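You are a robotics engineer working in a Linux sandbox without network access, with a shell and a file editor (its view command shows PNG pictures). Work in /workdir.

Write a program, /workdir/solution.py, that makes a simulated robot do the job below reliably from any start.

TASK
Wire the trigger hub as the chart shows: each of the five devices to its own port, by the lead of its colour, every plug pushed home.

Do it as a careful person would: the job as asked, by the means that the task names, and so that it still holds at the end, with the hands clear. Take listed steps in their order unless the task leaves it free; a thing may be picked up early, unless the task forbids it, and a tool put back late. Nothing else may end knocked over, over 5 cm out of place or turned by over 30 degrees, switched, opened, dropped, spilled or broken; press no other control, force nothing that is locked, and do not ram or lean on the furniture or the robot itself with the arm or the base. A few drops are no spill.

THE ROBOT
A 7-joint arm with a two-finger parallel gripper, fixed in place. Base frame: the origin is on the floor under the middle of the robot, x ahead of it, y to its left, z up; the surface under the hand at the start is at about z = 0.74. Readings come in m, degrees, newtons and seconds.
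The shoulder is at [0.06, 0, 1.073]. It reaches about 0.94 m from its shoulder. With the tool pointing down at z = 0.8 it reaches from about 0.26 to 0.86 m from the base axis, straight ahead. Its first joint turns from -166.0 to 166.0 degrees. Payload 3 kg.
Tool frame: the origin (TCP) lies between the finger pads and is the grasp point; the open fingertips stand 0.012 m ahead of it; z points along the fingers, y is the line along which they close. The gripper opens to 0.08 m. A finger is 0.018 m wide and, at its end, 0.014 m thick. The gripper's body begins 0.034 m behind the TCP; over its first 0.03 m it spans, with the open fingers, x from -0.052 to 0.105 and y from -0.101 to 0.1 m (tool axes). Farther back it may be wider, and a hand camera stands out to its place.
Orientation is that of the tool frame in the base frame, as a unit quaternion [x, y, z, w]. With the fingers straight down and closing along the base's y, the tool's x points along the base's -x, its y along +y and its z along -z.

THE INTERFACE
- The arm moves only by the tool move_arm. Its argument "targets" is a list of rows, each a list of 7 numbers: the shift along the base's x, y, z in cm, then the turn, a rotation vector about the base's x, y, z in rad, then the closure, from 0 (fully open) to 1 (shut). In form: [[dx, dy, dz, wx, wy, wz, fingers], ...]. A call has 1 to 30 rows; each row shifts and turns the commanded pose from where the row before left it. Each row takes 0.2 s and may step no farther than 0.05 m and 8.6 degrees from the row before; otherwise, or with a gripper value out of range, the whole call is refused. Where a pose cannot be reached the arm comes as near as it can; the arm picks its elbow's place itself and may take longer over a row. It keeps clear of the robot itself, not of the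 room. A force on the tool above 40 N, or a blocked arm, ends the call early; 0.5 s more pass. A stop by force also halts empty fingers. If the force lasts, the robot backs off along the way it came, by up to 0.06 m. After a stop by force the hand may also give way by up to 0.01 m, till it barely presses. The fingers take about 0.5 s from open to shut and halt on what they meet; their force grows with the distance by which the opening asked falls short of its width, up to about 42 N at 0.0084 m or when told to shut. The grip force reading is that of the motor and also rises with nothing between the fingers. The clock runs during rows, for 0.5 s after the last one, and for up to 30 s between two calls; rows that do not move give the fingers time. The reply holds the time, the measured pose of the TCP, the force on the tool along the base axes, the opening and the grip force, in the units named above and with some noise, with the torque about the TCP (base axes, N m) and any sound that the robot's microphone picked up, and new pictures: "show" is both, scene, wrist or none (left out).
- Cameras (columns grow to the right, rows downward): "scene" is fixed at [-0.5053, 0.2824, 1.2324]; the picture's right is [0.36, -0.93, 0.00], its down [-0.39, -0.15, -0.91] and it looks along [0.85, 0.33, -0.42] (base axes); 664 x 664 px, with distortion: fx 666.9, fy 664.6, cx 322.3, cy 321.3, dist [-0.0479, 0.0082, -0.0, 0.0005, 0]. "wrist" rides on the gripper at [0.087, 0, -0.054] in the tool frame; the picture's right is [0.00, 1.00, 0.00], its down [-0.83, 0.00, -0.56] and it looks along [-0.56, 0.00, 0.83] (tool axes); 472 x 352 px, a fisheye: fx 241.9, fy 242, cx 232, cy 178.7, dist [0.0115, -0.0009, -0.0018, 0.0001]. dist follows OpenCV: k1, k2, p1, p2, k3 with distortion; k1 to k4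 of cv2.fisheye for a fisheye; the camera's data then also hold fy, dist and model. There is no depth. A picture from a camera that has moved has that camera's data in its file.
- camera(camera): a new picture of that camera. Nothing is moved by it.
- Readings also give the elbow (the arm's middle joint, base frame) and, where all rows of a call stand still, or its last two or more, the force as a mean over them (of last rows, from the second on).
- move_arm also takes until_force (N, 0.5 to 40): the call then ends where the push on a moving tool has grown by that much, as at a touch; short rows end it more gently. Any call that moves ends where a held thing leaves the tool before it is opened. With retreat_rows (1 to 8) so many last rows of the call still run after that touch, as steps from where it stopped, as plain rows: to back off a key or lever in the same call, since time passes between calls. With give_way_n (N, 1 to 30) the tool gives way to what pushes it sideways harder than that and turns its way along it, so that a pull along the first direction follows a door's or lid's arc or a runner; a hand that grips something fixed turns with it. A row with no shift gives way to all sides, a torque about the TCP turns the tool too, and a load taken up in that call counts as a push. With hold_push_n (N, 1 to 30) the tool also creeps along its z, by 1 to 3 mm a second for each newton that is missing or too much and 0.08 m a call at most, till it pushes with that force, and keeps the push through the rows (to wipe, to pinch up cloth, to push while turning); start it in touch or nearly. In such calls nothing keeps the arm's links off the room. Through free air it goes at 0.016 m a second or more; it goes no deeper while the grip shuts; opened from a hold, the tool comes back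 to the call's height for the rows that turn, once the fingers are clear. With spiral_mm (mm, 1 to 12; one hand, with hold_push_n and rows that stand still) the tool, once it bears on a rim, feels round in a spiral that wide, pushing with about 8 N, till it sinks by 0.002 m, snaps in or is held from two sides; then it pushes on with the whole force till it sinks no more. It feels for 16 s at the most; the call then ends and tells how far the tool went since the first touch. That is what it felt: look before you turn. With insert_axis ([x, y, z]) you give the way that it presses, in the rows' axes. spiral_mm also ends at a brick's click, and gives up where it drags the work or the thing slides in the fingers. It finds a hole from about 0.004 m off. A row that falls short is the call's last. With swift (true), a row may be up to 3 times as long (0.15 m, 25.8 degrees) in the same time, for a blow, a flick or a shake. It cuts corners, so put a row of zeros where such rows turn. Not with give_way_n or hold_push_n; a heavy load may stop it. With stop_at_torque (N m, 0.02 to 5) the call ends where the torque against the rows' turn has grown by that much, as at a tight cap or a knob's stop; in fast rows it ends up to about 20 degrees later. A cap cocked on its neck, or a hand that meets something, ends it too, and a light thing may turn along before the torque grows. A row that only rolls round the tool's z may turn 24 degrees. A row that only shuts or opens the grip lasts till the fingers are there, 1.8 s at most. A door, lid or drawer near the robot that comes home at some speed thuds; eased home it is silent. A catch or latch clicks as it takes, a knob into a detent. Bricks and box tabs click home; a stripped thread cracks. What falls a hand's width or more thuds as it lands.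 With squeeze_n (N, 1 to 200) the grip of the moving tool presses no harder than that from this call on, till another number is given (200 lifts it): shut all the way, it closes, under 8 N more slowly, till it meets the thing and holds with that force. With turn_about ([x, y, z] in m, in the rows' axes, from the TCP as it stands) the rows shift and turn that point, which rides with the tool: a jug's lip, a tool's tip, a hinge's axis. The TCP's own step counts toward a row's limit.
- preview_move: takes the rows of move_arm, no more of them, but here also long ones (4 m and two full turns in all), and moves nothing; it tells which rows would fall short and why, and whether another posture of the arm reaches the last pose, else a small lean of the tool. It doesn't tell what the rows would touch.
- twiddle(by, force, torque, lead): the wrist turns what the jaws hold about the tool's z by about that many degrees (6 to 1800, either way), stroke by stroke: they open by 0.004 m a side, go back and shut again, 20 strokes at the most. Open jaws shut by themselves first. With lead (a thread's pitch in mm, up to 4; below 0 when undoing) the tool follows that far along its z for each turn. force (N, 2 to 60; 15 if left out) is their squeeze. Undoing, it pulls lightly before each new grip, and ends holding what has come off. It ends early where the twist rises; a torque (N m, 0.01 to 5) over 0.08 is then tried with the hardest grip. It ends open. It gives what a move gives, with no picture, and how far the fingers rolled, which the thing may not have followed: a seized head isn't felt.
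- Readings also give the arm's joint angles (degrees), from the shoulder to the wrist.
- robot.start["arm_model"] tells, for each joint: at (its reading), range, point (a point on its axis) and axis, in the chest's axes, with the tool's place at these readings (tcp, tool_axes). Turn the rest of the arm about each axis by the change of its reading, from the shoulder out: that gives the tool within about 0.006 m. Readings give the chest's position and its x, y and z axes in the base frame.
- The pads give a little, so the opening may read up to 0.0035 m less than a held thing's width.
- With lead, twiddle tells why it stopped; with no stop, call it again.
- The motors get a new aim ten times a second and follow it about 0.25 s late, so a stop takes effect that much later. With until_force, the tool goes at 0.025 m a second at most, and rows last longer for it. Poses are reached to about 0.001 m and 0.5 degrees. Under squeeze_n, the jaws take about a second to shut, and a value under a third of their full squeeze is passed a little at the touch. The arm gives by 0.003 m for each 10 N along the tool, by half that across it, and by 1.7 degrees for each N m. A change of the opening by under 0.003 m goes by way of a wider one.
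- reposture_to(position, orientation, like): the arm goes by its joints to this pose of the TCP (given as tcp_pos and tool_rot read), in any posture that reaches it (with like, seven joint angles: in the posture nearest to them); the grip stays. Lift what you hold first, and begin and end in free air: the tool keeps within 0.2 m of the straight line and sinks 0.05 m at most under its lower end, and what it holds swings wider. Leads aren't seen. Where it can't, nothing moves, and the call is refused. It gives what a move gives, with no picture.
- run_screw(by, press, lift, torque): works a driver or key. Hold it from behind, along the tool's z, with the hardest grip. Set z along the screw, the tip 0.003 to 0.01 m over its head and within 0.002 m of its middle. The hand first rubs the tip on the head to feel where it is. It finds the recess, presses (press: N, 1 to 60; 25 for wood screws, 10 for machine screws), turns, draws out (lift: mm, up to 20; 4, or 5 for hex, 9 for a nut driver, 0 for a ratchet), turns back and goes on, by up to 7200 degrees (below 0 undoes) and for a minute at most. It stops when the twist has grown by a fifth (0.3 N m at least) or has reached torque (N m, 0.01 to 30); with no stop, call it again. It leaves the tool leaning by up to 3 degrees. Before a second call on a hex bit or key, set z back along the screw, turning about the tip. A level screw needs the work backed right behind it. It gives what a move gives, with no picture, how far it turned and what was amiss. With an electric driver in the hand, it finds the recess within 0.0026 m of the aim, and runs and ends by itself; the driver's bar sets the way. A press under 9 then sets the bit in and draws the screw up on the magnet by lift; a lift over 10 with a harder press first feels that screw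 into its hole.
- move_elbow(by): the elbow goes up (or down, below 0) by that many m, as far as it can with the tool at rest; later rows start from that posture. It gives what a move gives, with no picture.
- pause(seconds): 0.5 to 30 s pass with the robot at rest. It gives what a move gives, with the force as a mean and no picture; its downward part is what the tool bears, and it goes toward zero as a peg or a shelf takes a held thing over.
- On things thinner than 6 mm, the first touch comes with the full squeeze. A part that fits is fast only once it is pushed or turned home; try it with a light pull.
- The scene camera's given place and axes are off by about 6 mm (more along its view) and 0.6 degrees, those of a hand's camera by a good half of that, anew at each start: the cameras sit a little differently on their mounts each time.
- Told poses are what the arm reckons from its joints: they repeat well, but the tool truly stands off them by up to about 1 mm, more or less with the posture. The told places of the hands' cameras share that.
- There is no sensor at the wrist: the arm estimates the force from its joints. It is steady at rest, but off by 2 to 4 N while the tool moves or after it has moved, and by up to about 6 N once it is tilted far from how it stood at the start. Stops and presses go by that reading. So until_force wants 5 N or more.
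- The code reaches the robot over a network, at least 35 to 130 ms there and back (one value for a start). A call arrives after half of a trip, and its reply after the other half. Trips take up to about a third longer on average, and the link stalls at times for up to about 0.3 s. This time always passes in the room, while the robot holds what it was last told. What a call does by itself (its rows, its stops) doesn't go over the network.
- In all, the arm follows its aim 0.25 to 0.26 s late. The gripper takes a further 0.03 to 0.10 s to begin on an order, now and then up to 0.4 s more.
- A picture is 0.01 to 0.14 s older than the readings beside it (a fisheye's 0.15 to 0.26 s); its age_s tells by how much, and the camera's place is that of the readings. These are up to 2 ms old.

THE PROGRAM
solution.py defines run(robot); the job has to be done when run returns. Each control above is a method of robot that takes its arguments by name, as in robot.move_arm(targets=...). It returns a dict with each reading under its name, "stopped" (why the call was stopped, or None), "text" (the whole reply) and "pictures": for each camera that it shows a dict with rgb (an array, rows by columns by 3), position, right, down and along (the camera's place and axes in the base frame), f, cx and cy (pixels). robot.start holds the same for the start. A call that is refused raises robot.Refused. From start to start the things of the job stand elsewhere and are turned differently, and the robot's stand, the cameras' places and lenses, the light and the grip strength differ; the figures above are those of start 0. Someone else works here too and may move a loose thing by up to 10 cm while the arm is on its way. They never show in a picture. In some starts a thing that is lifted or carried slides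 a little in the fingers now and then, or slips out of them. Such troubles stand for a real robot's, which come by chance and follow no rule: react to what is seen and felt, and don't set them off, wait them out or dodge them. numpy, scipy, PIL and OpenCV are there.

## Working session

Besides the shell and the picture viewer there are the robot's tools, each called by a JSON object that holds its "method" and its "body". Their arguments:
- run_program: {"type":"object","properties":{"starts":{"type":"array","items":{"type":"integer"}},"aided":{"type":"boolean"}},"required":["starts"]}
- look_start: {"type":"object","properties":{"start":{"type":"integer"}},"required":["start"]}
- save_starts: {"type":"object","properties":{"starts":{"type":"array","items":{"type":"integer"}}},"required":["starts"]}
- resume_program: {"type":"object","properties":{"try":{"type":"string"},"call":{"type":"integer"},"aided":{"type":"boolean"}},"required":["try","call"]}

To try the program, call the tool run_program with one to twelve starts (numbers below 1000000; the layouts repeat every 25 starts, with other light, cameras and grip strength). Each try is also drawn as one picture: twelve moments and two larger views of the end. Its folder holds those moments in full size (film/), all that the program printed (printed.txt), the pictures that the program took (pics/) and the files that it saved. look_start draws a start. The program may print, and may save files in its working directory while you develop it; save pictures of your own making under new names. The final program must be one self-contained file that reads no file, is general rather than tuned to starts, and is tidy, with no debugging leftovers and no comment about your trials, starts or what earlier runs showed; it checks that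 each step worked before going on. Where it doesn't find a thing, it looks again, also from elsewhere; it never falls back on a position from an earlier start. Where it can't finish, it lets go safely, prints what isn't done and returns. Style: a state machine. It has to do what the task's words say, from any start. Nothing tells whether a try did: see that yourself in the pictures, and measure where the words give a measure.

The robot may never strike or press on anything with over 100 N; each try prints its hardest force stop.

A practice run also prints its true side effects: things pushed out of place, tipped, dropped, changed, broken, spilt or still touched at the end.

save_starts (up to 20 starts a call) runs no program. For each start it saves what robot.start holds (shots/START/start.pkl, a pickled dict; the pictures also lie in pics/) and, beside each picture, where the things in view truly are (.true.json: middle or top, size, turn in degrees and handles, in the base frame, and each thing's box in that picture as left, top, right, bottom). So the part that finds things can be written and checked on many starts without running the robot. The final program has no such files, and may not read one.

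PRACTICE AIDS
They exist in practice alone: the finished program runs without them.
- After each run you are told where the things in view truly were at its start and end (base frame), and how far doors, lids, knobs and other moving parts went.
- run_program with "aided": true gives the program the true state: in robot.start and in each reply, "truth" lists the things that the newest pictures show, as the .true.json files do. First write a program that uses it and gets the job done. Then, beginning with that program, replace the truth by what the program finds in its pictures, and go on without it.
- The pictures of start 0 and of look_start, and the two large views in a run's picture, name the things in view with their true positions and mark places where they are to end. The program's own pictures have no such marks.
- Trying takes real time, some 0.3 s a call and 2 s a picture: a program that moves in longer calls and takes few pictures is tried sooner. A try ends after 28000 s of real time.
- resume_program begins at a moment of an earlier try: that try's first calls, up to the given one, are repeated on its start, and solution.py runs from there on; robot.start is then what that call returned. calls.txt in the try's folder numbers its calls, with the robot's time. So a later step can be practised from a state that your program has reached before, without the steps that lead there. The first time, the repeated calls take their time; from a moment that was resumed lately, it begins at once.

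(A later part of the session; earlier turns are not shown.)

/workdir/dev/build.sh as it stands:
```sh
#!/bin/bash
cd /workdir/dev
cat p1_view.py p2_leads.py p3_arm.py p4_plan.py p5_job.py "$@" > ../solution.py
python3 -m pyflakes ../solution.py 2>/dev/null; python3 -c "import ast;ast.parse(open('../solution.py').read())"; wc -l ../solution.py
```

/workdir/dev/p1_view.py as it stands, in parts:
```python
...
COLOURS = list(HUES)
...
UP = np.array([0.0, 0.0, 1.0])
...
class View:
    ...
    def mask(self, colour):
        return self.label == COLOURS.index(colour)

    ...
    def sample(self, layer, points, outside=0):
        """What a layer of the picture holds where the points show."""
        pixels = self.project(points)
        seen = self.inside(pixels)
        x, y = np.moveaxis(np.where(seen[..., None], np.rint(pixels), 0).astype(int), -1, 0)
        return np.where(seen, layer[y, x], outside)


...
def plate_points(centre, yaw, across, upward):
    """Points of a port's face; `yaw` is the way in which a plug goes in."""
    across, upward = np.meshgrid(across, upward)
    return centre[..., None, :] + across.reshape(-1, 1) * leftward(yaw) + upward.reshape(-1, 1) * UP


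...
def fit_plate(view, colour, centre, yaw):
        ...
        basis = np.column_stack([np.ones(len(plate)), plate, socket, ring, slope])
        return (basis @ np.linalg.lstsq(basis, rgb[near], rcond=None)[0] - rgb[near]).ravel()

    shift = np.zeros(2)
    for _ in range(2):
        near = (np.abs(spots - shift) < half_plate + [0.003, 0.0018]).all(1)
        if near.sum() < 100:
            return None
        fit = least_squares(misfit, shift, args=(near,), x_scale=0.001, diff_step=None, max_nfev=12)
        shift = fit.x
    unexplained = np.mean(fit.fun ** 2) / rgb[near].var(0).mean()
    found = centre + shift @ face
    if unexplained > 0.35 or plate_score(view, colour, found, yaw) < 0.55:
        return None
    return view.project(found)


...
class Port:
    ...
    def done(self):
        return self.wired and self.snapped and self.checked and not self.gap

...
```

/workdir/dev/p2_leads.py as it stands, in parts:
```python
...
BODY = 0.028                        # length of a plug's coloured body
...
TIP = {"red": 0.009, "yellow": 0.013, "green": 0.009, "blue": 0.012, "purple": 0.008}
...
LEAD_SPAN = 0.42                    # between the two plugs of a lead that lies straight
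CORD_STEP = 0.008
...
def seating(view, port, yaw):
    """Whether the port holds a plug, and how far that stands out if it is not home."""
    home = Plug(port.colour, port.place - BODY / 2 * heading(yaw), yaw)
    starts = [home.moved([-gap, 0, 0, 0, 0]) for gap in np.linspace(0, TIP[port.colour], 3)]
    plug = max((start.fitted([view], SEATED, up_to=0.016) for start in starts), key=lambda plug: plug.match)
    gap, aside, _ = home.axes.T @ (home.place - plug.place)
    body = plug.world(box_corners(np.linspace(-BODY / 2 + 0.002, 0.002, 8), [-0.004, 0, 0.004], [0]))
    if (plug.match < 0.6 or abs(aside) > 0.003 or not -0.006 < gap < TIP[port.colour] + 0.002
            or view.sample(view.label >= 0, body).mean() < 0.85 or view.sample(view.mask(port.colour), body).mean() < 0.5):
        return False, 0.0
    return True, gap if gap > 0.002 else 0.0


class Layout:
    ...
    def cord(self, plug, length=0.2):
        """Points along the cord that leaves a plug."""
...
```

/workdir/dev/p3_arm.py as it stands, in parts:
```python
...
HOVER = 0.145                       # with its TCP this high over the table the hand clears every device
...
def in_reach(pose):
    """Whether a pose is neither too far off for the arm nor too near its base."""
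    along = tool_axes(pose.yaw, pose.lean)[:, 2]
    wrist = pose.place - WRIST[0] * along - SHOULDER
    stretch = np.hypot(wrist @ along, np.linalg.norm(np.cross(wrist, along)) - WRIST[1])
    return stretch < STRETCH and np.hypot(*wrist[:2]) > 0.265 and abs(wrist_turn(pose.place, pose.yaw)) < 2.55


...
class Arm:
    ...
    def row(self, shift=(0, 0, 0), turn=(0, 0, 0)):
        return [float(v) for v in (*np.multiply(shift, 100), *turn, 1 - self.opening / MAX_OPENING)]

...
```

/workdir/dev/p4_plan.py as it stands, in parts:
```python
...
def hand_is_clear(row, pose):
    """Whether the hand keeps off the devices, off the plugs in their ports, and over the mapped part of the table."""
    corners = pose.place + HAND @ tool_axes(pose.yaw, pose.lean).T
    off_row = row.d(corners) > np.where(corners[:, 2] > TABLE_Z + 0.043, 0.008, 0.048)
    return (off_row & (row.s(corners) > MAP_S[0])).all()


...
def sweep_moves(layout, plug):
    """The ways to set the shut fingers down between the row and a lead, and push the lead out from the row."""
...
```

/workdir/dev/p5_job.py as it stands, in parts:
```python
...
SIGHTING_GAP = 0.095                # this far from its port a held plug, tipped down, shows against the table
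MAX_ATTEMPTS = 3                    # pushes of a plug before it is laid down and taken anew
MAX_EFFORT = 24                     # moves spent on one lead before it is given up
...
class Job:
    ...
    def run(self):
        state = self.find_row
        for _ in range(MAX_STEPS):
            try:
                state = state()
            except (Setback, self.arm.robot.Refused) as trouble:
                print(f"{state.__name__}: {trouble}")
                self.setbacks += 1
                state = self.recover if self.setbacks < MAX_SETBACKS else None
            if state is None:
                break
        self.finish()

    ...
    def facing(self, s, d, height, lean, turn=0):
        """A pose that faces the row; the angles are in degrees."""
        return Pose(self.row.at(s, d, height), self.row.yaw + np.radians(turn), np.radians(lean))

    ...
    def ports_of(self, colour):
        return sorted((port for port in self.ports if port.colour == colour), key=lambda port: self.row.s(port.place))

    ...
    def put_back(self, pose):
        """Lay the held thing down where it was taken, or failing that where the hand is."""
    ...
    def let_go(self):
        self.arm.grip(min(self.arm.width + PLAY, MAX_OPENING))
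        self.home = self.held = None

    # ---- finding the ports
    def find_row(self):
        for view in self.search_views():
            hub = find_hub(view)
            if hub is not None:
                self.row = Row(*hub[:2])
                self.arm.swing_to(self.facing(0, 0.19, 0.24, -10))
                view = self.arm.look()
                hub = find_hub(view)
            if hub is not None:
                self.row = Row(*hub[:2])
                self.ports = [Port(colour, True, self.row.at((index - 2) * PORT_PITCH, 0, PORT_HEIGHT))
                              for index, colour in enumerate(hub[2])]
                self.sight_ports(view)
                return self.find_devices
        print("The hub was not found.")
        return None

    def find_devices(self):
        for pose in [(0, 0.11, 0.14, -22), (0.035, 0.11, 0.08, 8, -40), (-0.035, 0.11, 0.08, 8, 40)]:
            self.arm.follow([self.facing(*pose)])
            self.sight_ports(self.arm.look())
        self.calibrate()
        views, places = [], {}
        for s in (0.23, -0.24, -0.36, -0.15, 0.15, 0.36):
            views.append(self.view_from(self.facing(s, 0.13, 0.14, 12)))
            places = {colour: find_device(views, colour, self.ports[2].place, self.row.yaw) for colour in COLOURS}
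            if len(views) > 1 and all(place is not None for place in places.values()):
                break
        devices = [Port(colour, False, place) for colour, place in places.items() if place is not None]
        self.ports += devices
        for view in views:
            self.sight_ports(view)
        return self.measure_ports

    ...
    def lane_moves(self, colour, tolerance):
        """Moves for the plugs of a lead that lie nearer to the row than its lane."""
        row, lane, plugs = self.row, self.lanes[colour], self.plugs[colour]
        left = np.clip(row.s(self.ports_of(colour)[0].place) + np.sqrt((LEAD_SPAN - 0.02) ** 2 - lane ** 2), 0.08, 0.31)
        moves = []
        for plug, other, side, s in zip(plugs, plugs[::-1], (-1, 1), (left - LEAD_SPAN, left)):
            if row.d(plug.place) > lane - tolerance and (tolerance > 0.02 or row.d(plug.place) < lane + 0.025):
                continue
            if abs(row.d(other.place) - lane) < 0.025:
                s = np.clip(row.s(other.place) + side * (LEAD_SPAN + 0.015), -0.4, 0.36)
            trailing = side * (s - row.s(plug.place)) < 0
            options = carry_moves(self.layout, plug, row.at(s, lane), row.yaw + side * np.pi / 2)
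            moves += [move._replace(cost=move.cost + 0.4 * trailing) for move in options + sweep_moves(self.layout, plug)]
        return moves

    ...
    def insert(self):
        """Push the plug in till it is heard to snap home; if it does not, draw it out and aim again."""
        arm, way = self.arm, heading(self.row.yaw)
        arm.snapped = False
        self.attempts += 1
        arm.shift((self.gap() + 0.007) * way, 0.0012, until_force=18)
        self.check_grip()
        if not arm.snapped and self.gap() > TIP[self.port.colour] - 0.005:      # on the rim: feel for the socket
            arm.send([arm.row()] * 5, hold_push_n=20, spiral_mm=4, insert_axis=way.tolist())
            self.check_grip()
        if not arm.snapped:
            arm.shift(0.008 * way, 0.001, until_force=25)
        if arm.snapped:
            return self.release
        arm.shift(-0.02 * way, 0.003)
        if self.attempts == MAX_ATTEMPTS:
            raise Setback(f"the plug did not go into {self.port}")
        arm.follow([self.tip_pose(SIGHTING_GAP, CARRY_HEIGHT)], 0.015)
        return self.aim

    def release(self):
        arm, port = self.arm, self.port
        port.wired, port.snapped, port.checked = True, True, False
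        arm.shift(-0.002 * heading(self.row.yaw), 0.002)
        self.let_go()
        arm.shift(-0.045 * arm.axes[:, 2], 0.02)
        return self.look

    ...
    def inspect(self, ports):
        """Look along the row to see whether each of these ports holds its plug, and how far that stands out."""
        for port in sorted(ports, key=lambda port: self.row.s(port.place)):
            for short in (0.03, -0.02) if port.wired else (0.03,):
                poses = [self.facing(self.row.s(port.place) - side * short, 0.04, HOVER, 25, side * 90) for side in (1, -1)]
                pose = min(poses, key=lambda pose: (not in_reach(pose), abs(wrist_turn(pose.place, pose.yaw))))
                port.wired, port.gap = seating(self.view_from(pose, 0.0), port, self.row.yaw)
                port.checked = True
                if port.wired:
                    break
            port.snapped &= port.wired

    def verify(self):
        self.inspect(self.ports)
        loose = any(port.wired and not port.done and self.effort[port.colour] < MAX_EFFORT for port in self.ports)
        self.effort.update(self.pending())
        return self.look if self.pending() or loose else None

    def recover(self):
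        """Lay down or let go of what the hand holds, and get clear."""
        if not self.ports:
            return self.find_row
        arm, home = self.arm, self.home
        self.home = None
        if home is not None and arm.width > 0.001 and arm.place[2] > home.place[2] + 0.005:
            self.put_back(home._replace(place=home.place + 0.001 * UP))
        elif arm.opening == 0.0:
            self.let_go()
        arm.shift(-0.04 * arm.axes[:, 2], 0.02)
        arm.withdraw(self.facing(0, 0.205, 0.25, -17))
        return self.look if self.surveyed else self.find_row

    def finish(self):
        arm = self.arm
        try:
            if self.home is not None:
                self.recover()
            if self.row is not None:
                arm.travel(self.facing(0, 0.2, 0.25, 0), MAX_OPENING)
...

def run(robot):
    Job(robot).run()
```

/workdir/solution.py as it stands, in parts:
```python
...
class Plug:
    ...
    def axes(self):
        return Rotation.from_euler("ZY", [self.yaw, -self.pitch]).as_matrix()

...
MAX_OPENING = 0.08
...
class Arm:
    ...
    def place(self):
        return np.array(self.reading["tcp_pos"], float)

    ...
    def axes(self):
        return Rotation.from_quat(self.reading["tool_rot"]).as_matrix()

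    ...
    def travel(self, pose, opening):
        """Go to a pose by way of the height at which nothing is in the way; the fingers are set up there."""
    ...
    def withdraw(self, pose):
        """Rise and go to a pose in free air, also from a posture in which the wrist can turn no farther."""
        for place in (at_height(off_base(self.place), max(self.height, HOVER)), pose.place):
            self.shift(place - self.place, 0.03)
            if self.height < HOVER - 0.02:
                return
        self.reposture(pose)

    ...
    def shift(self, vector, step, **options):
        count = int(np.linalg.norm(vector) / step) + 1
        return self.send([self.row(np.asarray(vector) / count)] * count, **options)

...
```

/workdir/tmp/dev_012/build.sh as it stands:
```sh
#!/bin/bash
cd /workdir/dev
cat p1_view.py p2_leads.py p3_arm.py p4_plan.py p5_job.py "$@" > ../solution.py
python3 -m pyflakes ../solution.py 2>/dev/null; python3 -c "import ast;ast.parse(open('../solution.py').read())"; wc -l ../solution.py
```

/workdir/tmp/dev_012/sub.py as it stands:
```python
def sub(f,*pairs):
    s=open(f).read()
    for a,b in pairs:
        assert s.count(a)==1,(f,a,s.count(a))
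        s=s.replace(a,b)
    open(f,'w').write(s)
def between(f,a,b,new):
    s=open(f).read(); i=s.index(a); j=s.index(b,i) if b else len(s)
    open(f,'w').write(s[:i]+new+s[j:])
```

```bash
cd /workdir/runs && for r in 027_start325 027_start327; do echo == $r; grep -E "FAULT|insert |RAISED|choose -> regrip|spiral|pop|until_force': 25" $r/log.txt | sed -e 's/stopped in row \([0-9]*\): the force on the tool changed[^]]*/STOP \1/' -e 's/ q \[.*//' -e 's/the tool went since the first touch/went/' | cut -c1-190; done; grep -c "left the tool" 02[67]*/log.txt; grep -B4 "aim RAISED Setback('the plug has slid" 027_start334/log.txt 027_start327/log.txt | cut -c1-230
```

```text
== 027_start325
[268|466|p66] FAULT aim offset (0.007, 0)
[276|485|p67]    send {'hold_push_n': 20, 'spiral_mm': 4} (-0.170,0.019) h=0.0411 F [-3.4 -0.   0.5] w 0.0114 ['went: [0.0063, 0.014, -0.0006]', 'heard: snap', 'stopped in row 5: it sank and
[276|485|p67] insert the yellow port of the device snap True gap -1.4 -> release
[302|528|p73] FAULT short insertion
[312|547|p76] choose -> regrip False
[320|563|p76]    send {'until_force': 25} (-0.000,0.030) h=0.0384 F [-0.  19.8  2. ] w 0.0117 []
[322|567|p76] insert the yellow port of the hub snap False gap 108.0 -> aim
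[327|573|p77] FAULT deaf
[329|580|p77]    send {'until_force': 25} (-0.000,0.021) h=0.0405 F [-0.3 26.1  5.3] w 0.0119 []
[330|582|p77]    send {} (0.000,0.031) h=0.0409 F [-1.6 -0.8 -0.4] w 0.0119 ['heard: pop']
[331|584|p77] insert the yellow port of the hub snap False gap 108.6 -> aim
[339|598|p78] insert the yellow port of the hub snap True gap -5.2 -> release
[382|671|p87] insert the blue port of the hub snap True gap -1.2 -> release
[406|713|p93] insert the blue port of the device snap True gap -1.0 -> release
[409|716|p93] FAULT forget snap
[415|729|p96] choose -> regrip False
[424|745|p96]    send {'until_force': 25} (0.290,0.027) h=0.0391 F [-2.3  2.4  0.6] w 0.0163 ["STOP 9]
[425|747|p96]    send {} (0.290,0.047) h=0.0392 F [-2.6 -0.3 -0.1] w 0.0163 ['heard: pop']
[426|749|p96] insert the blue port of the device snap False gap 107.3 -> aim
[426|749|p96] FAULT aim offset (0, -0.006)
[435|777|p97]    send {'hold_push_n': 20, 'spiral_mm': 4} (0.291,0.039) h=0.0327 F [-3.1  3.9 -0.6] w 0.0161 ['went: [-0.0002, 0.0002, -0.0012]']
[436|780|p97]    send {'until_force': 25} (0.292,0.039) h=0.0329 F [-2.3  4.2  0.9] w 0.0161 ["STOP 9]
[438|783|p97] insert the blue port of the device snap False gap 106.9 -> aim
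[445|791|p98] FAULT deaf
[447|798|p98]    send {'until_force': 25} (0.291,0.026) h=0.0392 F [-6.2 37.   6.2] w 0.0163 []
[448|800|p98] insert RAISED Setback('the plug did not go into the blue port of the device')
[449|802|p98]    send {} (0.290,0.059) h=0.0394 F [-2.7 -1.6 -0.7] w 0.0163 ['heard: pop']
[478|848|p104] FAULT deaf
[480|855|p104]    send {'until_force': 25} (0.291,0.021) h=0.0410 F [-2.3 -0.3 -0.6] w 0.0163 ["STOP 9]
[481|857|p104]    send {} (0.291,0.040) h=0.0415 F [-2.2 -1.7 -0.9] w 0.0163 ['heard: pop']
[482|859|p104] insert the blue port of the device snap False gap 107.9 -> aim
[489|867|p105] FAULT deaf
[491|874|p105]    send {'until_force': 25} (0.290,0.021) h=0.0413 F [-1.8 -0.1 -1.7] w 0.0163 ["STOP 9]
[492|876|p105]    send {} (0.290,0.041) h=0.0419 F [-2.2 -0.6  0.4] w 0.0163 ['heard: pop']
[493|878|p105] insert the blue port of the device snap False gap 107.4 -> aim
[497|887|p106] insert the blue port of the device snap True gap -1.0 -> release
[526|936|p112] insert the red port of the hub snap True gap -0.9 -> release
[553|982|p118] insert the red port of the device snap True gap -2.3 -> release
[582|1032|p124] insert the purple port of the device snap True gap -1.7 -> release
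[604|1074|p129] FAULT drop
[608|1078|p130] aim RAISED Setback('the plug has left the fingers')
[634|1117|p135] insert the purple port of the hub snap True gap -0.3 -> release
[637|1121|p135] FAULT forget snap
[647|1138|p140] choose -> regrip False
[657|1155|p140]    send {'until_force': 25} (-0.042,0.026) h=0.0391 F [-4.3  2.3  0. ] w 0.0163 ["STOP 9]
[658|1157|p140]    send {} (-0.042,0.046) h=0.0392 F [-2.  -0.3 -0.4] w 0.0163 ['heard: pop']
[659|1159|p140] insert the purple port of the hub snap False gap 102.9 -> aim
[667|1171|p141] insert the purple port of the hub snap True gap -3.1 -> release
[696|1223|p149] insert the green port of the device snap True gap -1.7 -> release
[723|1272|p155] insert the green port of the hub snap True gap -3.1 -> release
== 027_start327
[246|431|p62] FAULT aim offset (0.007, 0)
[255|458|p63]    send {'hold_push_n': 20, 'spiral_mm': 4} (0.052,0.036) h=0.0386 F [ 0.6  5.6 -1.9] w 0.016 ['went: [0.0, 0.0035, -0.0005]']
[256|461|p63]    send {'until_force': 25} (0.051,0.036) h=0.0399 F [1.6 4.7 0.3] w 0.016 ["STOP 9]
[258|465|p63] insert the blue port of the hub snap False gap 107.1 -> aim
[265|473|p64] FAULT short insertion
[275|493|p67] choose -> regrip False
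[283|508|p67] insert the blue port of the hub snap True gap 1.0 -> release
[308|547|p73] FAULT deaf
[310|555|p73]    send {'until_force': 25} (0.288,0.022) h=0.0404 F [ 1.6  2.4 -0.2] w 0.016 ["STOP 9]
[311|557|p73]    send {} (0.288,0.041) h=0.0405 F [ 0.5 -1.4  0.7] w 0.016 ['heard: pop']
[312|559|p73] insert the blue port of the device snap False gap 107.9 -> aim
[320|572|p74] insert the blue port of the device snap True gap -0.3 -> release
[346|621|p80] insert the yellow port of the device snap True gap -0.0 -> release
[375|667|p86] insert the yellow port of the hub snap True gap 0.1 -> release
[378|671|p86] FAULT forget snap
[384|683|p89] choose -> regrip False
[394|700|p89]    send {'until_force': 25} (-0.001,0.027) h=0.0400 F [ 2.7 21.1  3.2] w 0.0115 []
[395|702|p89]    send {} (-0.001,0.039) h=0.0404 F [-0.3 -2.5 -1. ] w 0.0115 ['heard: pop']
[396|705|p89] insert the yellow port of the hub snap False gap 108.2 -> aim
[396|705|p89] FAULT aim offset (0, -0.006)
[405|735|p90]    send {'hold_push_n': 20, 'spiral_mm': 4} (-0.003,0.039) h=0.0286 F [-1.9  7.4 -1. ] w 0.0115 ['went: [0.0018, -0.0009, -0.0042]']
[406|737|p90]    send {'until_force': 25} (-0.003,0.038) h=0.0265 F [ 1.6 24.6 -3.4] w 0.0115 []
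[408|741|p90] insert the yellow port of the hub snap False gap 108.2 -> aim
[410|744|p91] aim RAISED Setback('the plug has slid in the fingers')
[439|794|p97] FAULT deaf
[441|802|p97]    send {'until_force': 25} (-0.001,0.021) h=0.0407 F [0.  3.6 2. ] w 0.0112 ["STOP 9]
[442|804|p97]    send {} (-0.001,0.040) h=0.0405 F [-0.4 -1.4 -0.7] w 0.0112 ['heard: pop']
[443|806|p97] insert the yellow port of the hub snap False gap 107.7 -> aim
[450|813|p98] FAULT deaf
[452|821|p98]    send {'until_force': 25} (-0.001,0.021) h=0.0402 F [-1.5  2.4  0.5] w 0.0112 ["STOP 9]
[453|823|p98]    send {} (-0.001,0.041) h=0.0396 F [ 0.4 -1.1 -0.6] w 0.0112 ['heard: pop']
[454|825|p98] insert the yellow port of the hub snap False gap 107.2 -> aim
[461|832|p99] FAULT deaf
[463|840|p99]    send {'until_force': 25} (-0.001,0.021) h=0.0401 F [ 2.7 22.7  4.7] w 0.0112 []
[464|842|p99]    send {} (-0.001,0.033) h=0.0401 F [-0.4 -3.  -1. ] w 0.0112 ['heard: pop']
[464|842|p99] insert RAISED Setback('the plug did not go into the yellow port of the hub')
[500|903|p106] insert the yellow port of the hub snap True gap 0.1 -> release
[526|950|p112] insert the purple port of the device snap True gap -0.2 -> release
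[556|1000|p118] insert the purple port of the hub snap True gap -0.9 -> release
[574|1035|p123] FAULT drop
[578|1039|p124] aim RAISED Setback('the plug has left the fingers')
[616|1108|p132] insert the red port of the hub snap True gap 1.2 -> release
[643|1156|p138] insert the red port of the device snap True gap -1.0 -> release
[646|1159|p138] FAULT forget snap
[658|1180|p144] choose -> regrip False
[668|1197|p144]    send {'until_force': 25} (0.184,0.027) h=0.0399 F [-1.  23.9  4.3] w 0.0112 []
[669|1199|p144]    send {} (0.185,0.038) h=0.0390 F [ 0.4 -1.6 -1.4] w 0.0112 ['heard: pop']
[670|1201|p144] insert the red port of the device snap False gap 104.2 -> aim
[678|1214|p145] insert the red port of the device snap True gap -0.5 -> release
[706|1266|p152] insert the green port of the device snap True gap -0.8 -> release
[739|1322|p160] insert the green port of the hub snap True gap -0.9 -> release
026_start301/log.txt:1
026_start303/log.txt:0
026_start307/log.txt:0
026_start310/log.txt:0
027_start325/log.txt:0
027_start327/log.txt:0
027_start330/log.txt:0
027_start334/log.txt:0
027_start334/log.txt-[659|1188|p142]    send {} (-0.245,0.039) h=0.0390 F [-0.6 -1.2 -0.7] w 0.0115 ['heard: pop']
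027_start334/log.txt-[660|1190|p142] insert the green port of the device snap False gap 103.8 -> aim
027_start334/log.txt-[662|1193|p143]    fit ['HELD'] green m=0.43 d [ 0.9  1.7 -0.8] -0.3 0.1 err [ 0.8  1.8 -1.6] yaw -1 pitch -32.9 tilt 58 ft [0.77, 0.807] | prior err [-0.1  0.1 -0.8] yaw -0 pitch -33.0 tilt 58 ft [0.77, 0.807
027_start334/log.txt-[662|1193|p143]    fit ['SLID'] green m=0.40 d [ 3.5  0.6 -0.7] 0.0 -2.4 err [ 3.4  0.7 -1.4] yaw -0 pitch -35.4 tilt 58 ft [0.77, 0.807] | prior 
027_start334/log.txt:[662|1193|p143] aim RAISED Setback('the plug has slid in the fingers')
--
027_start327/log.txt-[406|737|p90]    send {'until_force': 25} (-0.003,0.038) h=0.0265 F [ 1.6 24.6 -3.4] w 0.0115 []
027_start327/log.txt-[408|741|p90] insert the yellow port of the hub snap False gap 108.2 -> aim
027_start327/log.txt-[410|744|p91]    fit ['HELD'] yellow m=0.57 d [ 0.4 -0.2  5.1] 0.0 -0.4 err [2.1 1.6 3.7] yaw -3 pitch -33.0 tilt 76 ft [0.777, 0.804] | prior err [ 1.7  1.8 -1.4] yaw -3 pitch -32.6 tilt 76 ft [0.777, 0.804]
027_start327/log.txt-[410|744|p91]    fit ['SLID'] yellow m=0.96 d [ 0.3 -0.2  2.7] -0.0 15.0 err [2.2 1.6 0.7] yaw -3 pitch -17.6 tilt 76 ft [0.777, 0.804] | prior 
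027_start327/log.txt:[410|744|p91] aim RAISED Setback('the plug has slid in the fingers')
```

```bash
cd /workdir/dev && python3 - <<'EOF'
from sub import sub,between
s=open('p1_view.py').read()
if not s.startswith('"""'):
    open('p1_view.py','w').write('''"""Wire the trigger hub: each device to the hub's port of its colour, by the lead of that colour.

The hand camera finds and measures the ten ports and maps the leads. The leads are first laid out side by side, so
that none lies across another, and then wired one by one, beginning with the one nearest the ports. A plug counts as
home once it was heard to snap in and has been seen to sit flush. `Job` is the state machine:

    find_row > find_devices > measure_ports > look > choose
    choose > assign_lane, sweep or relay (> topple) > look          laying out
    choose > pick > aim > insert > release > look                   wiring
    choose > regrip > insert                                        a plug that is not home
    choose > verify > look, or the end
    any setback > recover > look
"""
'''+s)
f='p5_job.py'
sub(f,('''            arm.shift(0.008 * way, 0.001, until_force=25)
''','''            push = -np.dot(arm.reading["force"], way)
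            arm.shift(0.008 * way, 0.001, until_force=float(np.clip(HARDEST_PUSH - push, 5, HARDEST_PUSH)))
'''),
('MAX_ATTEMPTS = 3 ','HARDEST_PUSH = 25                   # on a plug, in newtons\nMAX_ATTEMPTS = 3 '),
('except (Setback, self.arm.robot.Refused) as trouble:','except (Setback, ValueError, self.arm.robot.Refused) as trouble:'))
between(f,'    def recover(self):','def run(robot)','''    def recover(self):
        if not self.ports:
            return self.find_row
        self.free_hand()
        self.arm.withdraw(self.facing(0, 0.205, 0.25, -17))
        return self.look if self.surveyed else self.find_row

    def finish(self):
        """Leave the hand empty and clear, and tell what is not done."""
        try:
            if self.ports:
                self.free_hand()
                self.arm.travel(self.facing(0, 0.2, 0.25, 0), MAX_OPENING)
        except (Setback, self.arm.robot.Refused) as trouble:
            print(f"finish: {trouble}")
        undone = [colour for colour in COLOURS if sum(port.done for port in self.ports_of(colour)) < 2]
        print("Not wired at both ends: " + ", ".join(undone) if undone else "All five devices are wired to the hub.")


''')
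sub(f,('''        self.home = self.held = None

''','''        self.home = self.held = None

    def free_hand(self):
        """Lay down or let go of what the hand holds, and back off."""
        arm, home = self.arm, self.home
        self.home = None
        if home is not None and arm.width > 0.001 and arm.place[2] > home.place[2] + 0.005:
            self.put_back(home._replace(place=home.place + 0.001 * UP))
        elif arm.opening == 0.0:
            self.let_go()
        arm.shift(-0.04 * arm.axes[:, 2], 0.02)

'''))
EOF
./build.sh; awk 'length>120{print FILENAME": "FNR": "length": "$0}' p[1-5]_*.py; python3 -m pyflakes --version; python3 - <<'EOF'
import re,collections,ast
s=open('/workdir/solution.py').read()
t=ast.parse(s)
c=collections.Counter(re.findall(r'[A-Za-z_]\w*',s))
defs=[n.name for n in ast.walk(t) if isinstance(n,(ast.FunctionDef,ast.ClassDef))]
defs+=[x.id for n in t.body if isinstance(n,ast.Assign) for tg in n.targets for x in ast.walk(tg) if isinstance(x,ast.Name)]
print('unused defs',[d for d in defs if c[d]<2])
st=collections.Counter(); ld=collections.Counter()
for n in ast.walk(t):
    if isinstance(n,ast.Attribute): (st if isinstance(n.ctx,ast.Store) else ld)[n.attr]+=1
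print('attrs never read',[a for a in st if not ld[a]])
for fn in ast.walk(t):
    if isinstance(fn,ast.FunctionDef):
        S={n.id for n in ast.walk(fn) if isinstance(n,ast.Name) and isinstance(n.ctx,ast.Store)}|{a.arg for a in fn.args.args}
        L={n.id for n in ast.walk(fn) if isinstance(n,ast.Name) and isinstance(n.ctx,ast.Load)}
        u=S-L-{'_','self'}
        if u: print(fn.name,u)
EOF
```

```text
1346 ../solution.py
p1_view.py: 173: 121:     inner = view.sample(strength, plate_points(centre, yaw, np.linspace(-0.012, 0.012, 4), [-0.01, -0.007, 0.007, 0.01]))
p2_leads.py: 117: 123:             or view.sample(view.label >= 0, body).mean() < 0.85 or view.sample(view.mask(port.colour), body).mean() < 0.5):
p3_arm.py: 107: 121:             self.snapped |= any(line.startswith("heard") and "snap" in line for line in self.reading["text"].split("\n"))
p4_plan.py: 55: 123:             if abs(turns[1] - turns[0]) < np.pi and all(in_reach(p) and hand_is_clear(layout.row, p) for p in (pose, end)):
p4_plan.py: 69: 121:     spots += [(1.5 + 10 * index * CORD_STEP, BODY / 2 + index * CORD_STEP, cord[index]) for index in range(2, len(cord))]
p5_job.py: 310: 122:             moves += [move._replace(cost=move.cost + 0.4 * trailing) for move in options + sweep_moves(self.layout, plug)]
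p5_job.py: 484: 124:                 poses = [self.facing(self.row.s(port.place) - side * short, 0.04, HOVER, 25, side * 90) for side in (1, -1)]
unused defs ['__str__']
attrs never read []
python3.13: No module named pyflakes
```

```bash
cd /workdir/dev && python3 - <<'EOF'
from sub import sub
sub('p1_view.py',('''    inner = view.sample(strength, plate_points(centre, yaw, np.linspace(-0.012, 0.012, 4), [-0.01, -0.007, 0.007, 0.01]))
''','''    within = plate_points(centre, yaw, np.linspace(-0.012, 0.012, 4), [-0.01, -0.007, 0.007, 0.01])
    inner = view.sample(strength, within)
'''),(', diff_step=None',''))
sub('p2_leads.py',('''    if (plug.match < 0.6 or abs(aside) > 0.003 or not -0.006 < gap < TIP[port.colour] + 0.002
            or view.sample(view.label >= 0, body).mean() < 0.85 or view.sample(view.mask(port.colour), body).mean() < 0.5):
        return False, 0.0
    return True, gap if gap > 0.002 else 0.0
''','''    filled = view.sample(view.label >= 0, body).mean() > 0.85 and view.sample(view.mask(port.colour), body).mean() >= 0.5
    if filled and plug.match >= 0.6 and abs(aside) < 0.003 and -0.006 < gap < TIP[port.colour] + 0.002:
        return True, gap if gap > 0.002 else 0.0
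    return False, 0.0
'''))
sub('p2_leads.py',('''    filled = view.sample(view.label >= 0, body).mean() > 0.85 and view.sample(view.mask(port.colour), body).mean() >= 0.5
''','''    coloured, own = (view.sample(layer, body).mean() for layer in (view.label >= 0, view.mask(port.colour)))
    filled = coloured > 0.85 and own >= 0.5
'''))
sub('p3_arm.py',('''            self.snapped |= any(line.startswith("heard") and "snap" in line for line in self.reading["text"].split("\\n"))
''','''            lines = self.reading["text"].splitlines()
            self.snapped |= any(line.startswith("heard") and "snap" in line for line in lines)
'''))
sub('p4_plan.py',('''            if abs(turns[1] - turns[0]) < np.pi and all(in_reach(p) and hand_is_clear(layout.row, p) for p in (pose, end)):
''','''            possible = all(in_reach(p) and hand_is_clear(layout.row, p) for p in (pose, end))
            if possible and abs(turns[1] - turns[0]) < np.pi:
'''),('''    spots += [(1.5 + 10 * index * CORD_STEP, BODY / 2 + index * CORD_STEP, cord[index]) for index in range(2, len(cord))]
''','''    spots += [(1.5 + 10 * i * CORD_STEP, BODY / 2 + i * CORD_STEP, cord[i]) for i in range(2, len(cord))]
'''))
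sub('p5_job.py',('''            moves += [move._replace(cost=move.cost + 0.4 * trailing) for move in options + sweep_moves(self.layout, plug)]
''','''            options += sweep_moves(self.layout, plug)
            moves += [move._replace(cost=move.cost + 0.4 * trailing) for move in options]
'''),('''        for port in sorted(ports, key=lambda port: self.row.s(port.place)):
            for short in (0.03, -0.02) if port.wired else (0.03,):
                poses = [self.facing(self.row.s(port.place) - side * short, 0.04, HOVER, 25, side * 90) for side in (1, -1)]
''','''        for port in sorted(ports, key=lambda port: self.row.s(port.place)):
            s = self.row.s(port.place)
            for short in (0.03, -0.02) if port.wired else (0.03,):
                poses = [self.facing(s - side * short, 0.04, HOVER, 25, side * 90) for side in (1, -1)]
'''),
('''        left = np.clip(row.s(self.ports_of(colour)[0].place) + np.sqrt((LEAD_SPAN - 0.02) ** 2 - lane ** 2), 0.08, 0.31)
''','''        first_port = row.s(self.ports_of(colour)[0].place)
        left = np.clip(first_port + np.sqrt((LEAD_SPAN - 0.02) ** 2 - lane ** 2), 0.08, 0.31)
'''),
('''    def find_row(self):
''','''    def find_row(self):
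        """Find the hub, and look at it from in front."""
'''),
('''    def find_devices(self):
''','''    def find_devices(self):
        """Measure the hub from several sides, then look along the row for the devices."""
'''),
('''    def verify(self):
''','''    def verify(self):
        """Look at every port once more; the job ends when nothing is left that can be done."""
'''),
('''    def recover(self):
''','''    def recover(self):
        """After a setback, get clear and look anew."""
'''),
('''    def release(self):
''','''    def release(self):
        """Let go of the plug that has snapped home, and back off."""
'''))
EOF
./build.sh; awk 'length>120{print FILENAME": "FNR": "length}' p[1-5]_*.py; grep -n "#" ../solution.py | cut -c1-140; grep -n "open(\|truth\|import" ../solution.py
```

```text
1358 ../solution.py
24:# ------------------------------------------------------------------ the things
26:PORT_HEIGHT = 0.0315                # a socket's middle over the table
27:PORT_PITCH = 0.042                  # between the hub's ports
28:PLATE = (0.030, 0.026)              # the coloured plate round a socket
33:FLAT = ("blue", "purple")           # box-shaped plugs; the others are round
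57:# -------------------------------------------------------------------- pictures
163:# ----------------------------------------------------------------------- ports
264:        self.gap = 0.0                  # how far its plug is seen to stand out
265:        self.snapped = False            # its plug was heard to snap home
266:        self.checked = True             # it was seen since it was last worked on
303:# ----------------------------------------------------------------------- leads
304:BODY = 0.028                        # length of a plug's coloured body
307:CORD = 0.004                        # a cord's thickness
308:LEAD_SPAN = 0.42                    # between the two plugs of a lead that lies straight
402:LYING = np.array([0.005, 0.005, 1e-5, 0.2, 1e-4])      # the slack of a plug that lies flat on the table,
403:RESTING = np.array([0.005, 0.005, 0.002, 0.2, 0.03])   # of one that may rest on something,
404:HELD = np.array([0.001, 0.001, 0.001, 0.01, 0.01])     # of one in the fingers,
405:SLID = np.array([0.002, 0.001, 0.005, 0.01, 0.15])     # of one that has slid in them
406:SEATED = np.array([0.005, 0.001, 1e-4, 0.01, 0.01])    # and of one in its port
507:# --------------------------------------------------------------------- the arm
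509:WRIST = (0.207, 0.088)              # the wrist's middle lies so far behind the TCP, and so far off the tool's axis
510:STRETCH = 0.717                     # the farthest that it gets from the shoulder
512:FULL_SQUEEZE = 200                  # lifts the limit on the grip's force
513:LIGHT_SQUEEZE = 12                  # enough to feel a thing's width, too little to jam a cord that gets under a finger
514:HOVER = 0.145                       # with its TCP this high over the table the hand clears every device
515:HAND = np.vstack([box_corners((-0.022, 0.022), (-0.102, 0.102), (-0.034, -0.10)),      # body
516:                  box_corners([-0.054], (-0.04, 0.04), (-0.04, -0.09)),                # housing on its front
517:                  box_corners([0.102], (-0.018, 0.018), (-0.044, -0.07))])             # camera
518:OVER_THE_MAST = [(55, -55, 65, 130, 45, 80, 100), (55, -55, 65, 50, 45, 80, 100),       # joint angles: off it, up,
519:                 (45, -25, 0, 50, 0, 75, 0), (45, -10, 0, 130, 0, 60, 0)]               # over it, down in front
718:# -------------------------------------------------------------------- planning
719:LEAN = np.radians(25)               # leaning back so, the hand keeps off the devices while it works at their feet
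720:ROOM = 0.125                        # this far from the row the hand may turn freely
721:PLAY = 0.008                        # by this much the fingers open wider than what they take
722:LANES = (0.345, 0.305, 0.265, 0.225, 0.155)      # where the leads wait, out of the way of the wired ones
723:# A plug is held so far behind its front, and with such a lean; the later grips reach farther.
782:    overhang = 0.0075 if plug.colour in FLAT else 0.003      # of the leaning fingers, at the plug's height
835:# ----------------------------------------------------------- the state machine
836:CARRY_HEIGHT = 0.062                # of the TCP, with a plug on its way to a port
837:SIGHTING_GAP = 0.095                # this far from its port a held plug, tipped down, shows against the table
838:HARDEST_PUSH = 25                   # on a plug, in newtons
839:MAX_ATTEMPTS = 3                    # pushes of a plug before it is laid down and taken anew
840:MAX_EFFORT = 24                     # moves spent on one lead before it is given up
853:        self.plugs = {}                             # colour -> its loose plugs at the last look
854:        self.lanes = {}                             # colour -> the distance of its lane from the row
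856:        self.tried = []                             # moves made so far
857:        self.move = None                            # the move under way
858:        self.port = None                            # the port being wired
859:        self.held = None                            # the held plug: its middle in the tool's axes, and its pitch
860:        self.home = None                            # where the held thing was picked up
861:        self.attempts = 0                           # at pushing the held plug in
878:    # ---- helpers
984:    # ---- finding the ports
1036:    # ---- deciding
1158:    # ---- laying out
1204:    # ---- wiring
1276:        if not arm.snapped and self.gap() > TIP[self.port.colour] - 0.005:      # on the rim: feel for the socket
1316:    # ---- checking
14:import collections
15:import itertools
17:import cv2
18:import numpy as np
19:from scipy import ndimage
20:from scipy.optimize import least_squares
21:from scipy.spatial.transform import Rotation
22:from scipy.special import expit
```

{"method": "run_program", "body": {"starts": [386,404], "aided": false}}

```text
start 386: the program ran to its end; ended at 1015 s after 580 calls; force stops 0; side effects: none; picture: runs/028_start386/film.png
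truly, at the start (base frame, m): blue lead middle [-0.037, 0.618, 0.743]; blue plug middle [-0.252, 0.616, 0.746], turned 90.0 degrees; blue plug middle [0.179, 0.62, 0.746], turned -88.0 degrees; red lead middle [-0.059, 0.57, 0.743]; red plug middle [-0.273, 0.579, 0.746], turned 87.0 degrees; red plug middle [0.154, 0.56, 0.746], turned -93.0 degrees; yellow lead middle [0.099, 0.689, 0.743]; yellow plug middle [0.314, 0.678, 0.746], turned -93.0 degrees; yellow plug middle [-0.117, 0.698, 0.746], turned 87.0 degrees; green lead middle [0.069, 0.539, 0.743]; green plug middle [0.282, 0.556, 0.746], turned -85.0 degrees; green plug middle [-0.144, 0.522, 0.746], turned 95.0 degrees; purple lead middle [0.11, 0.597, 0.743]; purple plug middle [0.323, 0.62, 0.746], turned -83.0 degrees; purple plug middle [-0.103, 0.578, 0.746], turned 96.0 degrees
truly, at the end (base frame, m): blue lead middle [-0.128, 0.62, 0.754]; blue plug middle [-0.255, 0.717, 0.771], turned 0.0 degrees; blue plug middle [-0.007, 0.717, 0.772], turned 0.0 degrees; red lead middle [-0.101, 0.603, 0.755]; red plug middle [-0.15, 0.716, 0.772], turned 0.0 degrees; red plug middle [-0.049, 0.716, 0.772], turned 0.0 degrees; yellow lead middle [0.117, 0.609, 0.754]; yellow plug middle [0.205, 0.718, 0.772], turned 0.0 degrees; yellow plug middle [0.035, 0.718, 0.772], turned 0.0 degrees; green lead middle [0.206, 0.608, 0.756]; green plug middle [0.28, 0.716, 0.772], turned 0.0 degrees; green plug middle [0.119, 0.716, 0.772], turned 0.0 degrees; purple lead middle [0.218, 0.629, 0.758]; purple plug middle [0.36, 0.716, 0.772], turned 0.0 degrees; purple plug middle [0.077, 0.715, 0.772], turned 0.0 degrees; wiring chart middle [0.035, 0.924, 0.873], turned 0.0 degrees
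All five devices are wired to the hub.

start 404: the program ran to its end; ended at 1070 s after 604 calls; force stops 1, the hardest at 40 N; side effects: none; picture: runs/028_start404/film.png
truly, at the start (base frame, m): blue lead middle [0.085, 0.636, 0.743]; blue plug middle [-0.131, 0.641, 0.746], turned 89.0 degrees; blue plug middle [0.3, 0.63, 0.746], turned -91.0 degrees; red lead middle [0.097, 0.523, 0.743]; red plug middle [-0.113, 0.488, 0.746], turned 98.0 degrees; red plug middle [0.308, 0.554, 0.746], turned -83.0 degrees; yellow lead middle [0.17, 0.661, 0.743]; yellow plug middle [0.385, 0.645, 0.746], turned -94.0 degrees; yellow plug middle [-0.046, 0.675, 0.746], turned 86.0 degrees; green lead middle [0.049, 0.545, 0.744]; green plug middle [0.258, 0.503, 0.746], turned -102.0 degrees; green plug middle [-0.161, 0.578, 0.746], turned 82.0 degrees; purple lead middle [0.21, 0.584, 0.743]; purple plug middle [0.424, 0.583, 0.746], turned -90.0 degrees; purple plug middle [-0.003, 0.583, 0.746], turned 90.0 degrees; new element middle [0.665, 0.605, 0.765], turned 0.0 degrees
truly, at the end (base frame, m): blue lead middle [-0.027, 0.621, 0.754]; blue plug middle [-0.155, 0.717, 0.772], turned 0.0 degrees; blue plug middle [0.093, 0.717, 0.772], turned 0.0 degrees; red lead middle [-0.001, 0.604, 0.755]; red plug middle [-0.05, 0.716, 0.772], turned 0.0 degrees; red plug middle [0.051, 0.716, 0.772], turned 0.0 degrees; yellow lead middle [0.216, 0.609, 0.753]; yellow plug middle [0.305, 0.718, 0.772], turned 0.0 degrees; yellow plug middle [0.135, 0.717, 0.771], turned 0.0 degrees; green lead middle [0.305, 0.608, 0.756]; green plug middle [0.38, 0.715, 0.772], turned 0.0 degrees; green plug middle [0.219, 0.716, 0.772], turned 0.0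 degrees; purple lead middle [0.318, 0.628, 0.757]; purple plug middle [0.46, 0.715, 0.771], turned 0.0 degrees; purple plug middle [0.177, 0.715, 0.772], turned 0.0 degrees; wiring chart middle [0.135, 0.924, 0.873], turned 0.0 degrees
pick: there is no room for the fingers beside the plug
pick: there is no room for the fingers beside the plug
pick: there is no room for the fingers beside the plug
relay: the fingers shut to 10 mm on a thing of 4 mm
All five devices are wired to the hub.
```

```bash
cd /workdir/runs/028_start404 && ls && head -3 calls.txt | cut -c1-250; grep -n -i "force\b\|stop" calls.txt | grep -v until_force | cut -c1-250 | head -20; grep -c . calls.txt; cat printed.txt
```

```text
calls.txt
film
film.png
pics
printed.txt
solution.py
1 5.2 s reposture_to
2 6.1 s move_arm
3 8.2 s move_arm
604
pick: there is no room for the fingers beside the plug
pick: there is no room for the fingers beside the plug
pick: there is no room for the fingers beside the plug
relay: the fingers shut to 10 mm on a thing of 4 mm
All five devices are wired to the hub.
```

View /workdir/runs/028_start404/film.png

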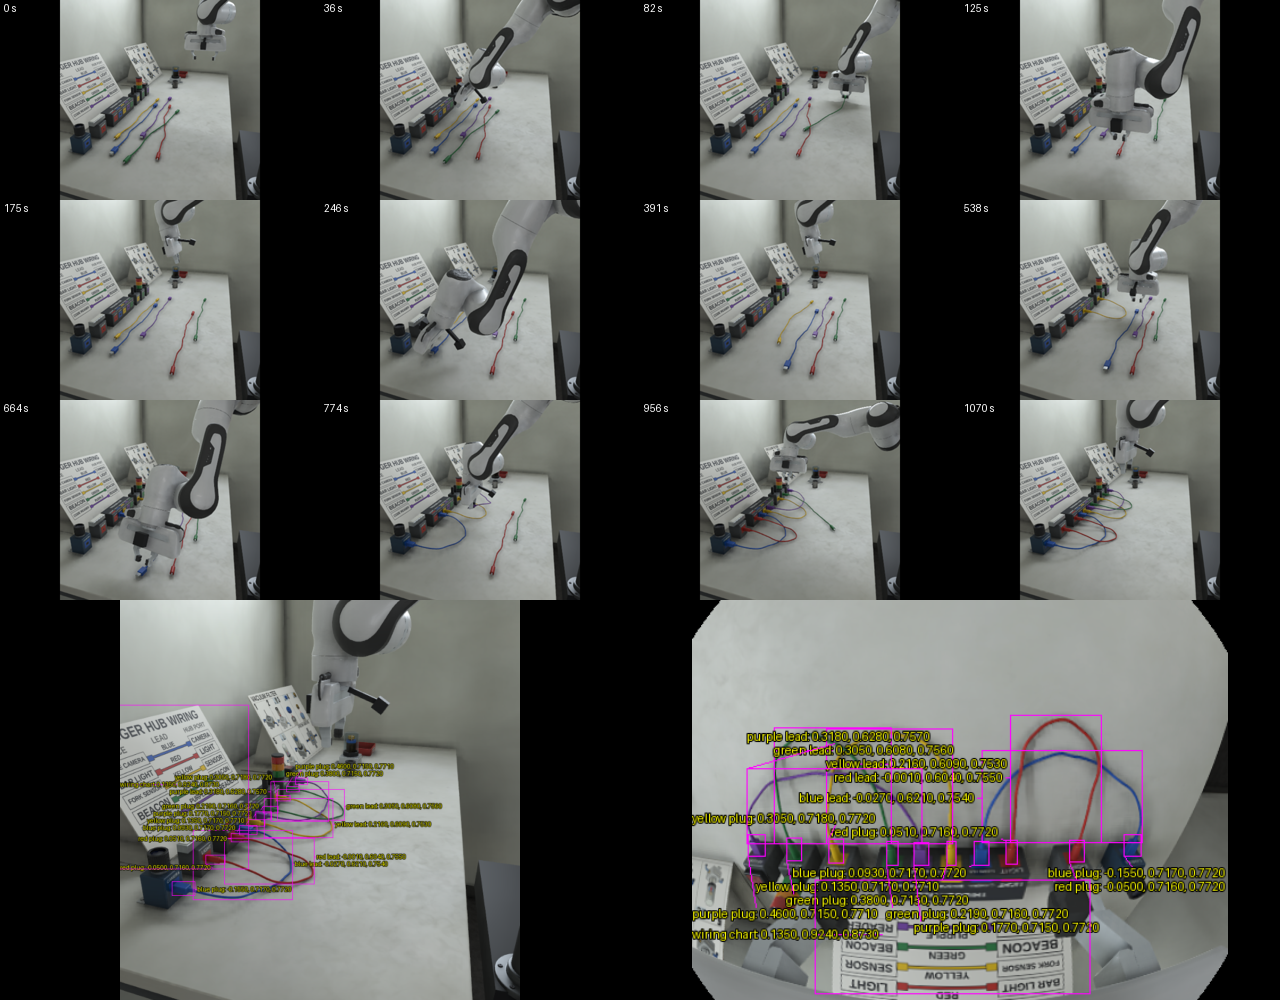

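```bash
cd /workdir/dev && cp ../solution.py final_v1.py && ./build.sh dbg.py
```

```text
1449 ../solution.py
```

{"method": "run_program", "body": {"starts": [404], "aided": true}}

```text
start 404: the program ran to its end; ended at 1011 s after 578 calls; force stops 0; side effects: none; picture: runs/029_start404/film.png
truly, at the start (base frame, m): blue lead middle [0.085, 0.636, 0.743]; blue plug middle [-0.131, 0.641, 0.746], turned 89.0 degrees; blue plug middle [0.3, 0.63, 0.746], turned -91.0 degrees; red lead middle [0.097, 0.523, 0.743]; red plug middle [-0.113, 0.488, 0.746], turned 98.0 degrees; red plug middle [0.308, 0.554, 0.746], turned -83.0 degrees; yellow lead middle [0.17, 0.661, 0.743]; yellow plug middle [0.385, 0.645, 0.746], turned -94.0 degrees; yellow plug middle [-0.046, 0.675, 0.746], turned 86.0 degrees; green lead middle [0.049, 0.545, 0.744]; green plug middle [0.258, 0.503, 0.746], turned -102.0 degrees; green plug middle [-0.161, 0.578, 0.746], turned 82.0 degrees; purple lead middle [0.21, 0.584, 0.743]; purple plug middle [0.424, 0.583, 0.746], turned -90.0 degrees; purple plug middle [-0.003, 0.583, 0.746], turned 90.0 degrees; new element middle [0.665, 0.605, 0.765], turned 0.0 degrees
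truly, at the end (base frame, m): blue lead middle [-0.028, 0.62, 0.754]; blue plug middle [-0.155, 0.717, 0.771], turned 0.0 degrees; blue plug middle [0.093, 0.717, 0.772], turned 0.0 degrees; red lead middle [-0.001, 0.604, 0.756]; red plug middle [-0.05, 0.716, 0.772], turned 0.0 degrees; red plug middle [0.051, 0.716, 0.772], turned 0.0 degrees; yellow lead middle [0.216, 0.609, 0.754]; yellow plug middle [0.305, 0.718, 0.772], turned 0.0 degrees; yellow plug middle [0.135, 0.718, 0.772], turned 0.0 degrees; green lead middle [0.306, 0.608, 0.756]; green plug middle [0.38, 0.716, 0.772], turned 0.0 degrees; green plug middle [0.219, 0.716, 0.772], turned 0.0 degrees; purple lead middle [0.318, 0.629, 0.758]; purple plug middle [0.46, 0.715, 0.772], turned 0.0 degrees; purple plug middle [0.177, 0.715, 0.772], turned 0.0 degrees; wiring chart middle [0.135, 0.924, 0.873], turned 0.0 degrees
All five devices are wired to the hub.
time 1010.5 effort {'green': 4, 'red': 4, 'purple': 4, 'blue': 6, 'yellow': 6} setbacks 0
```

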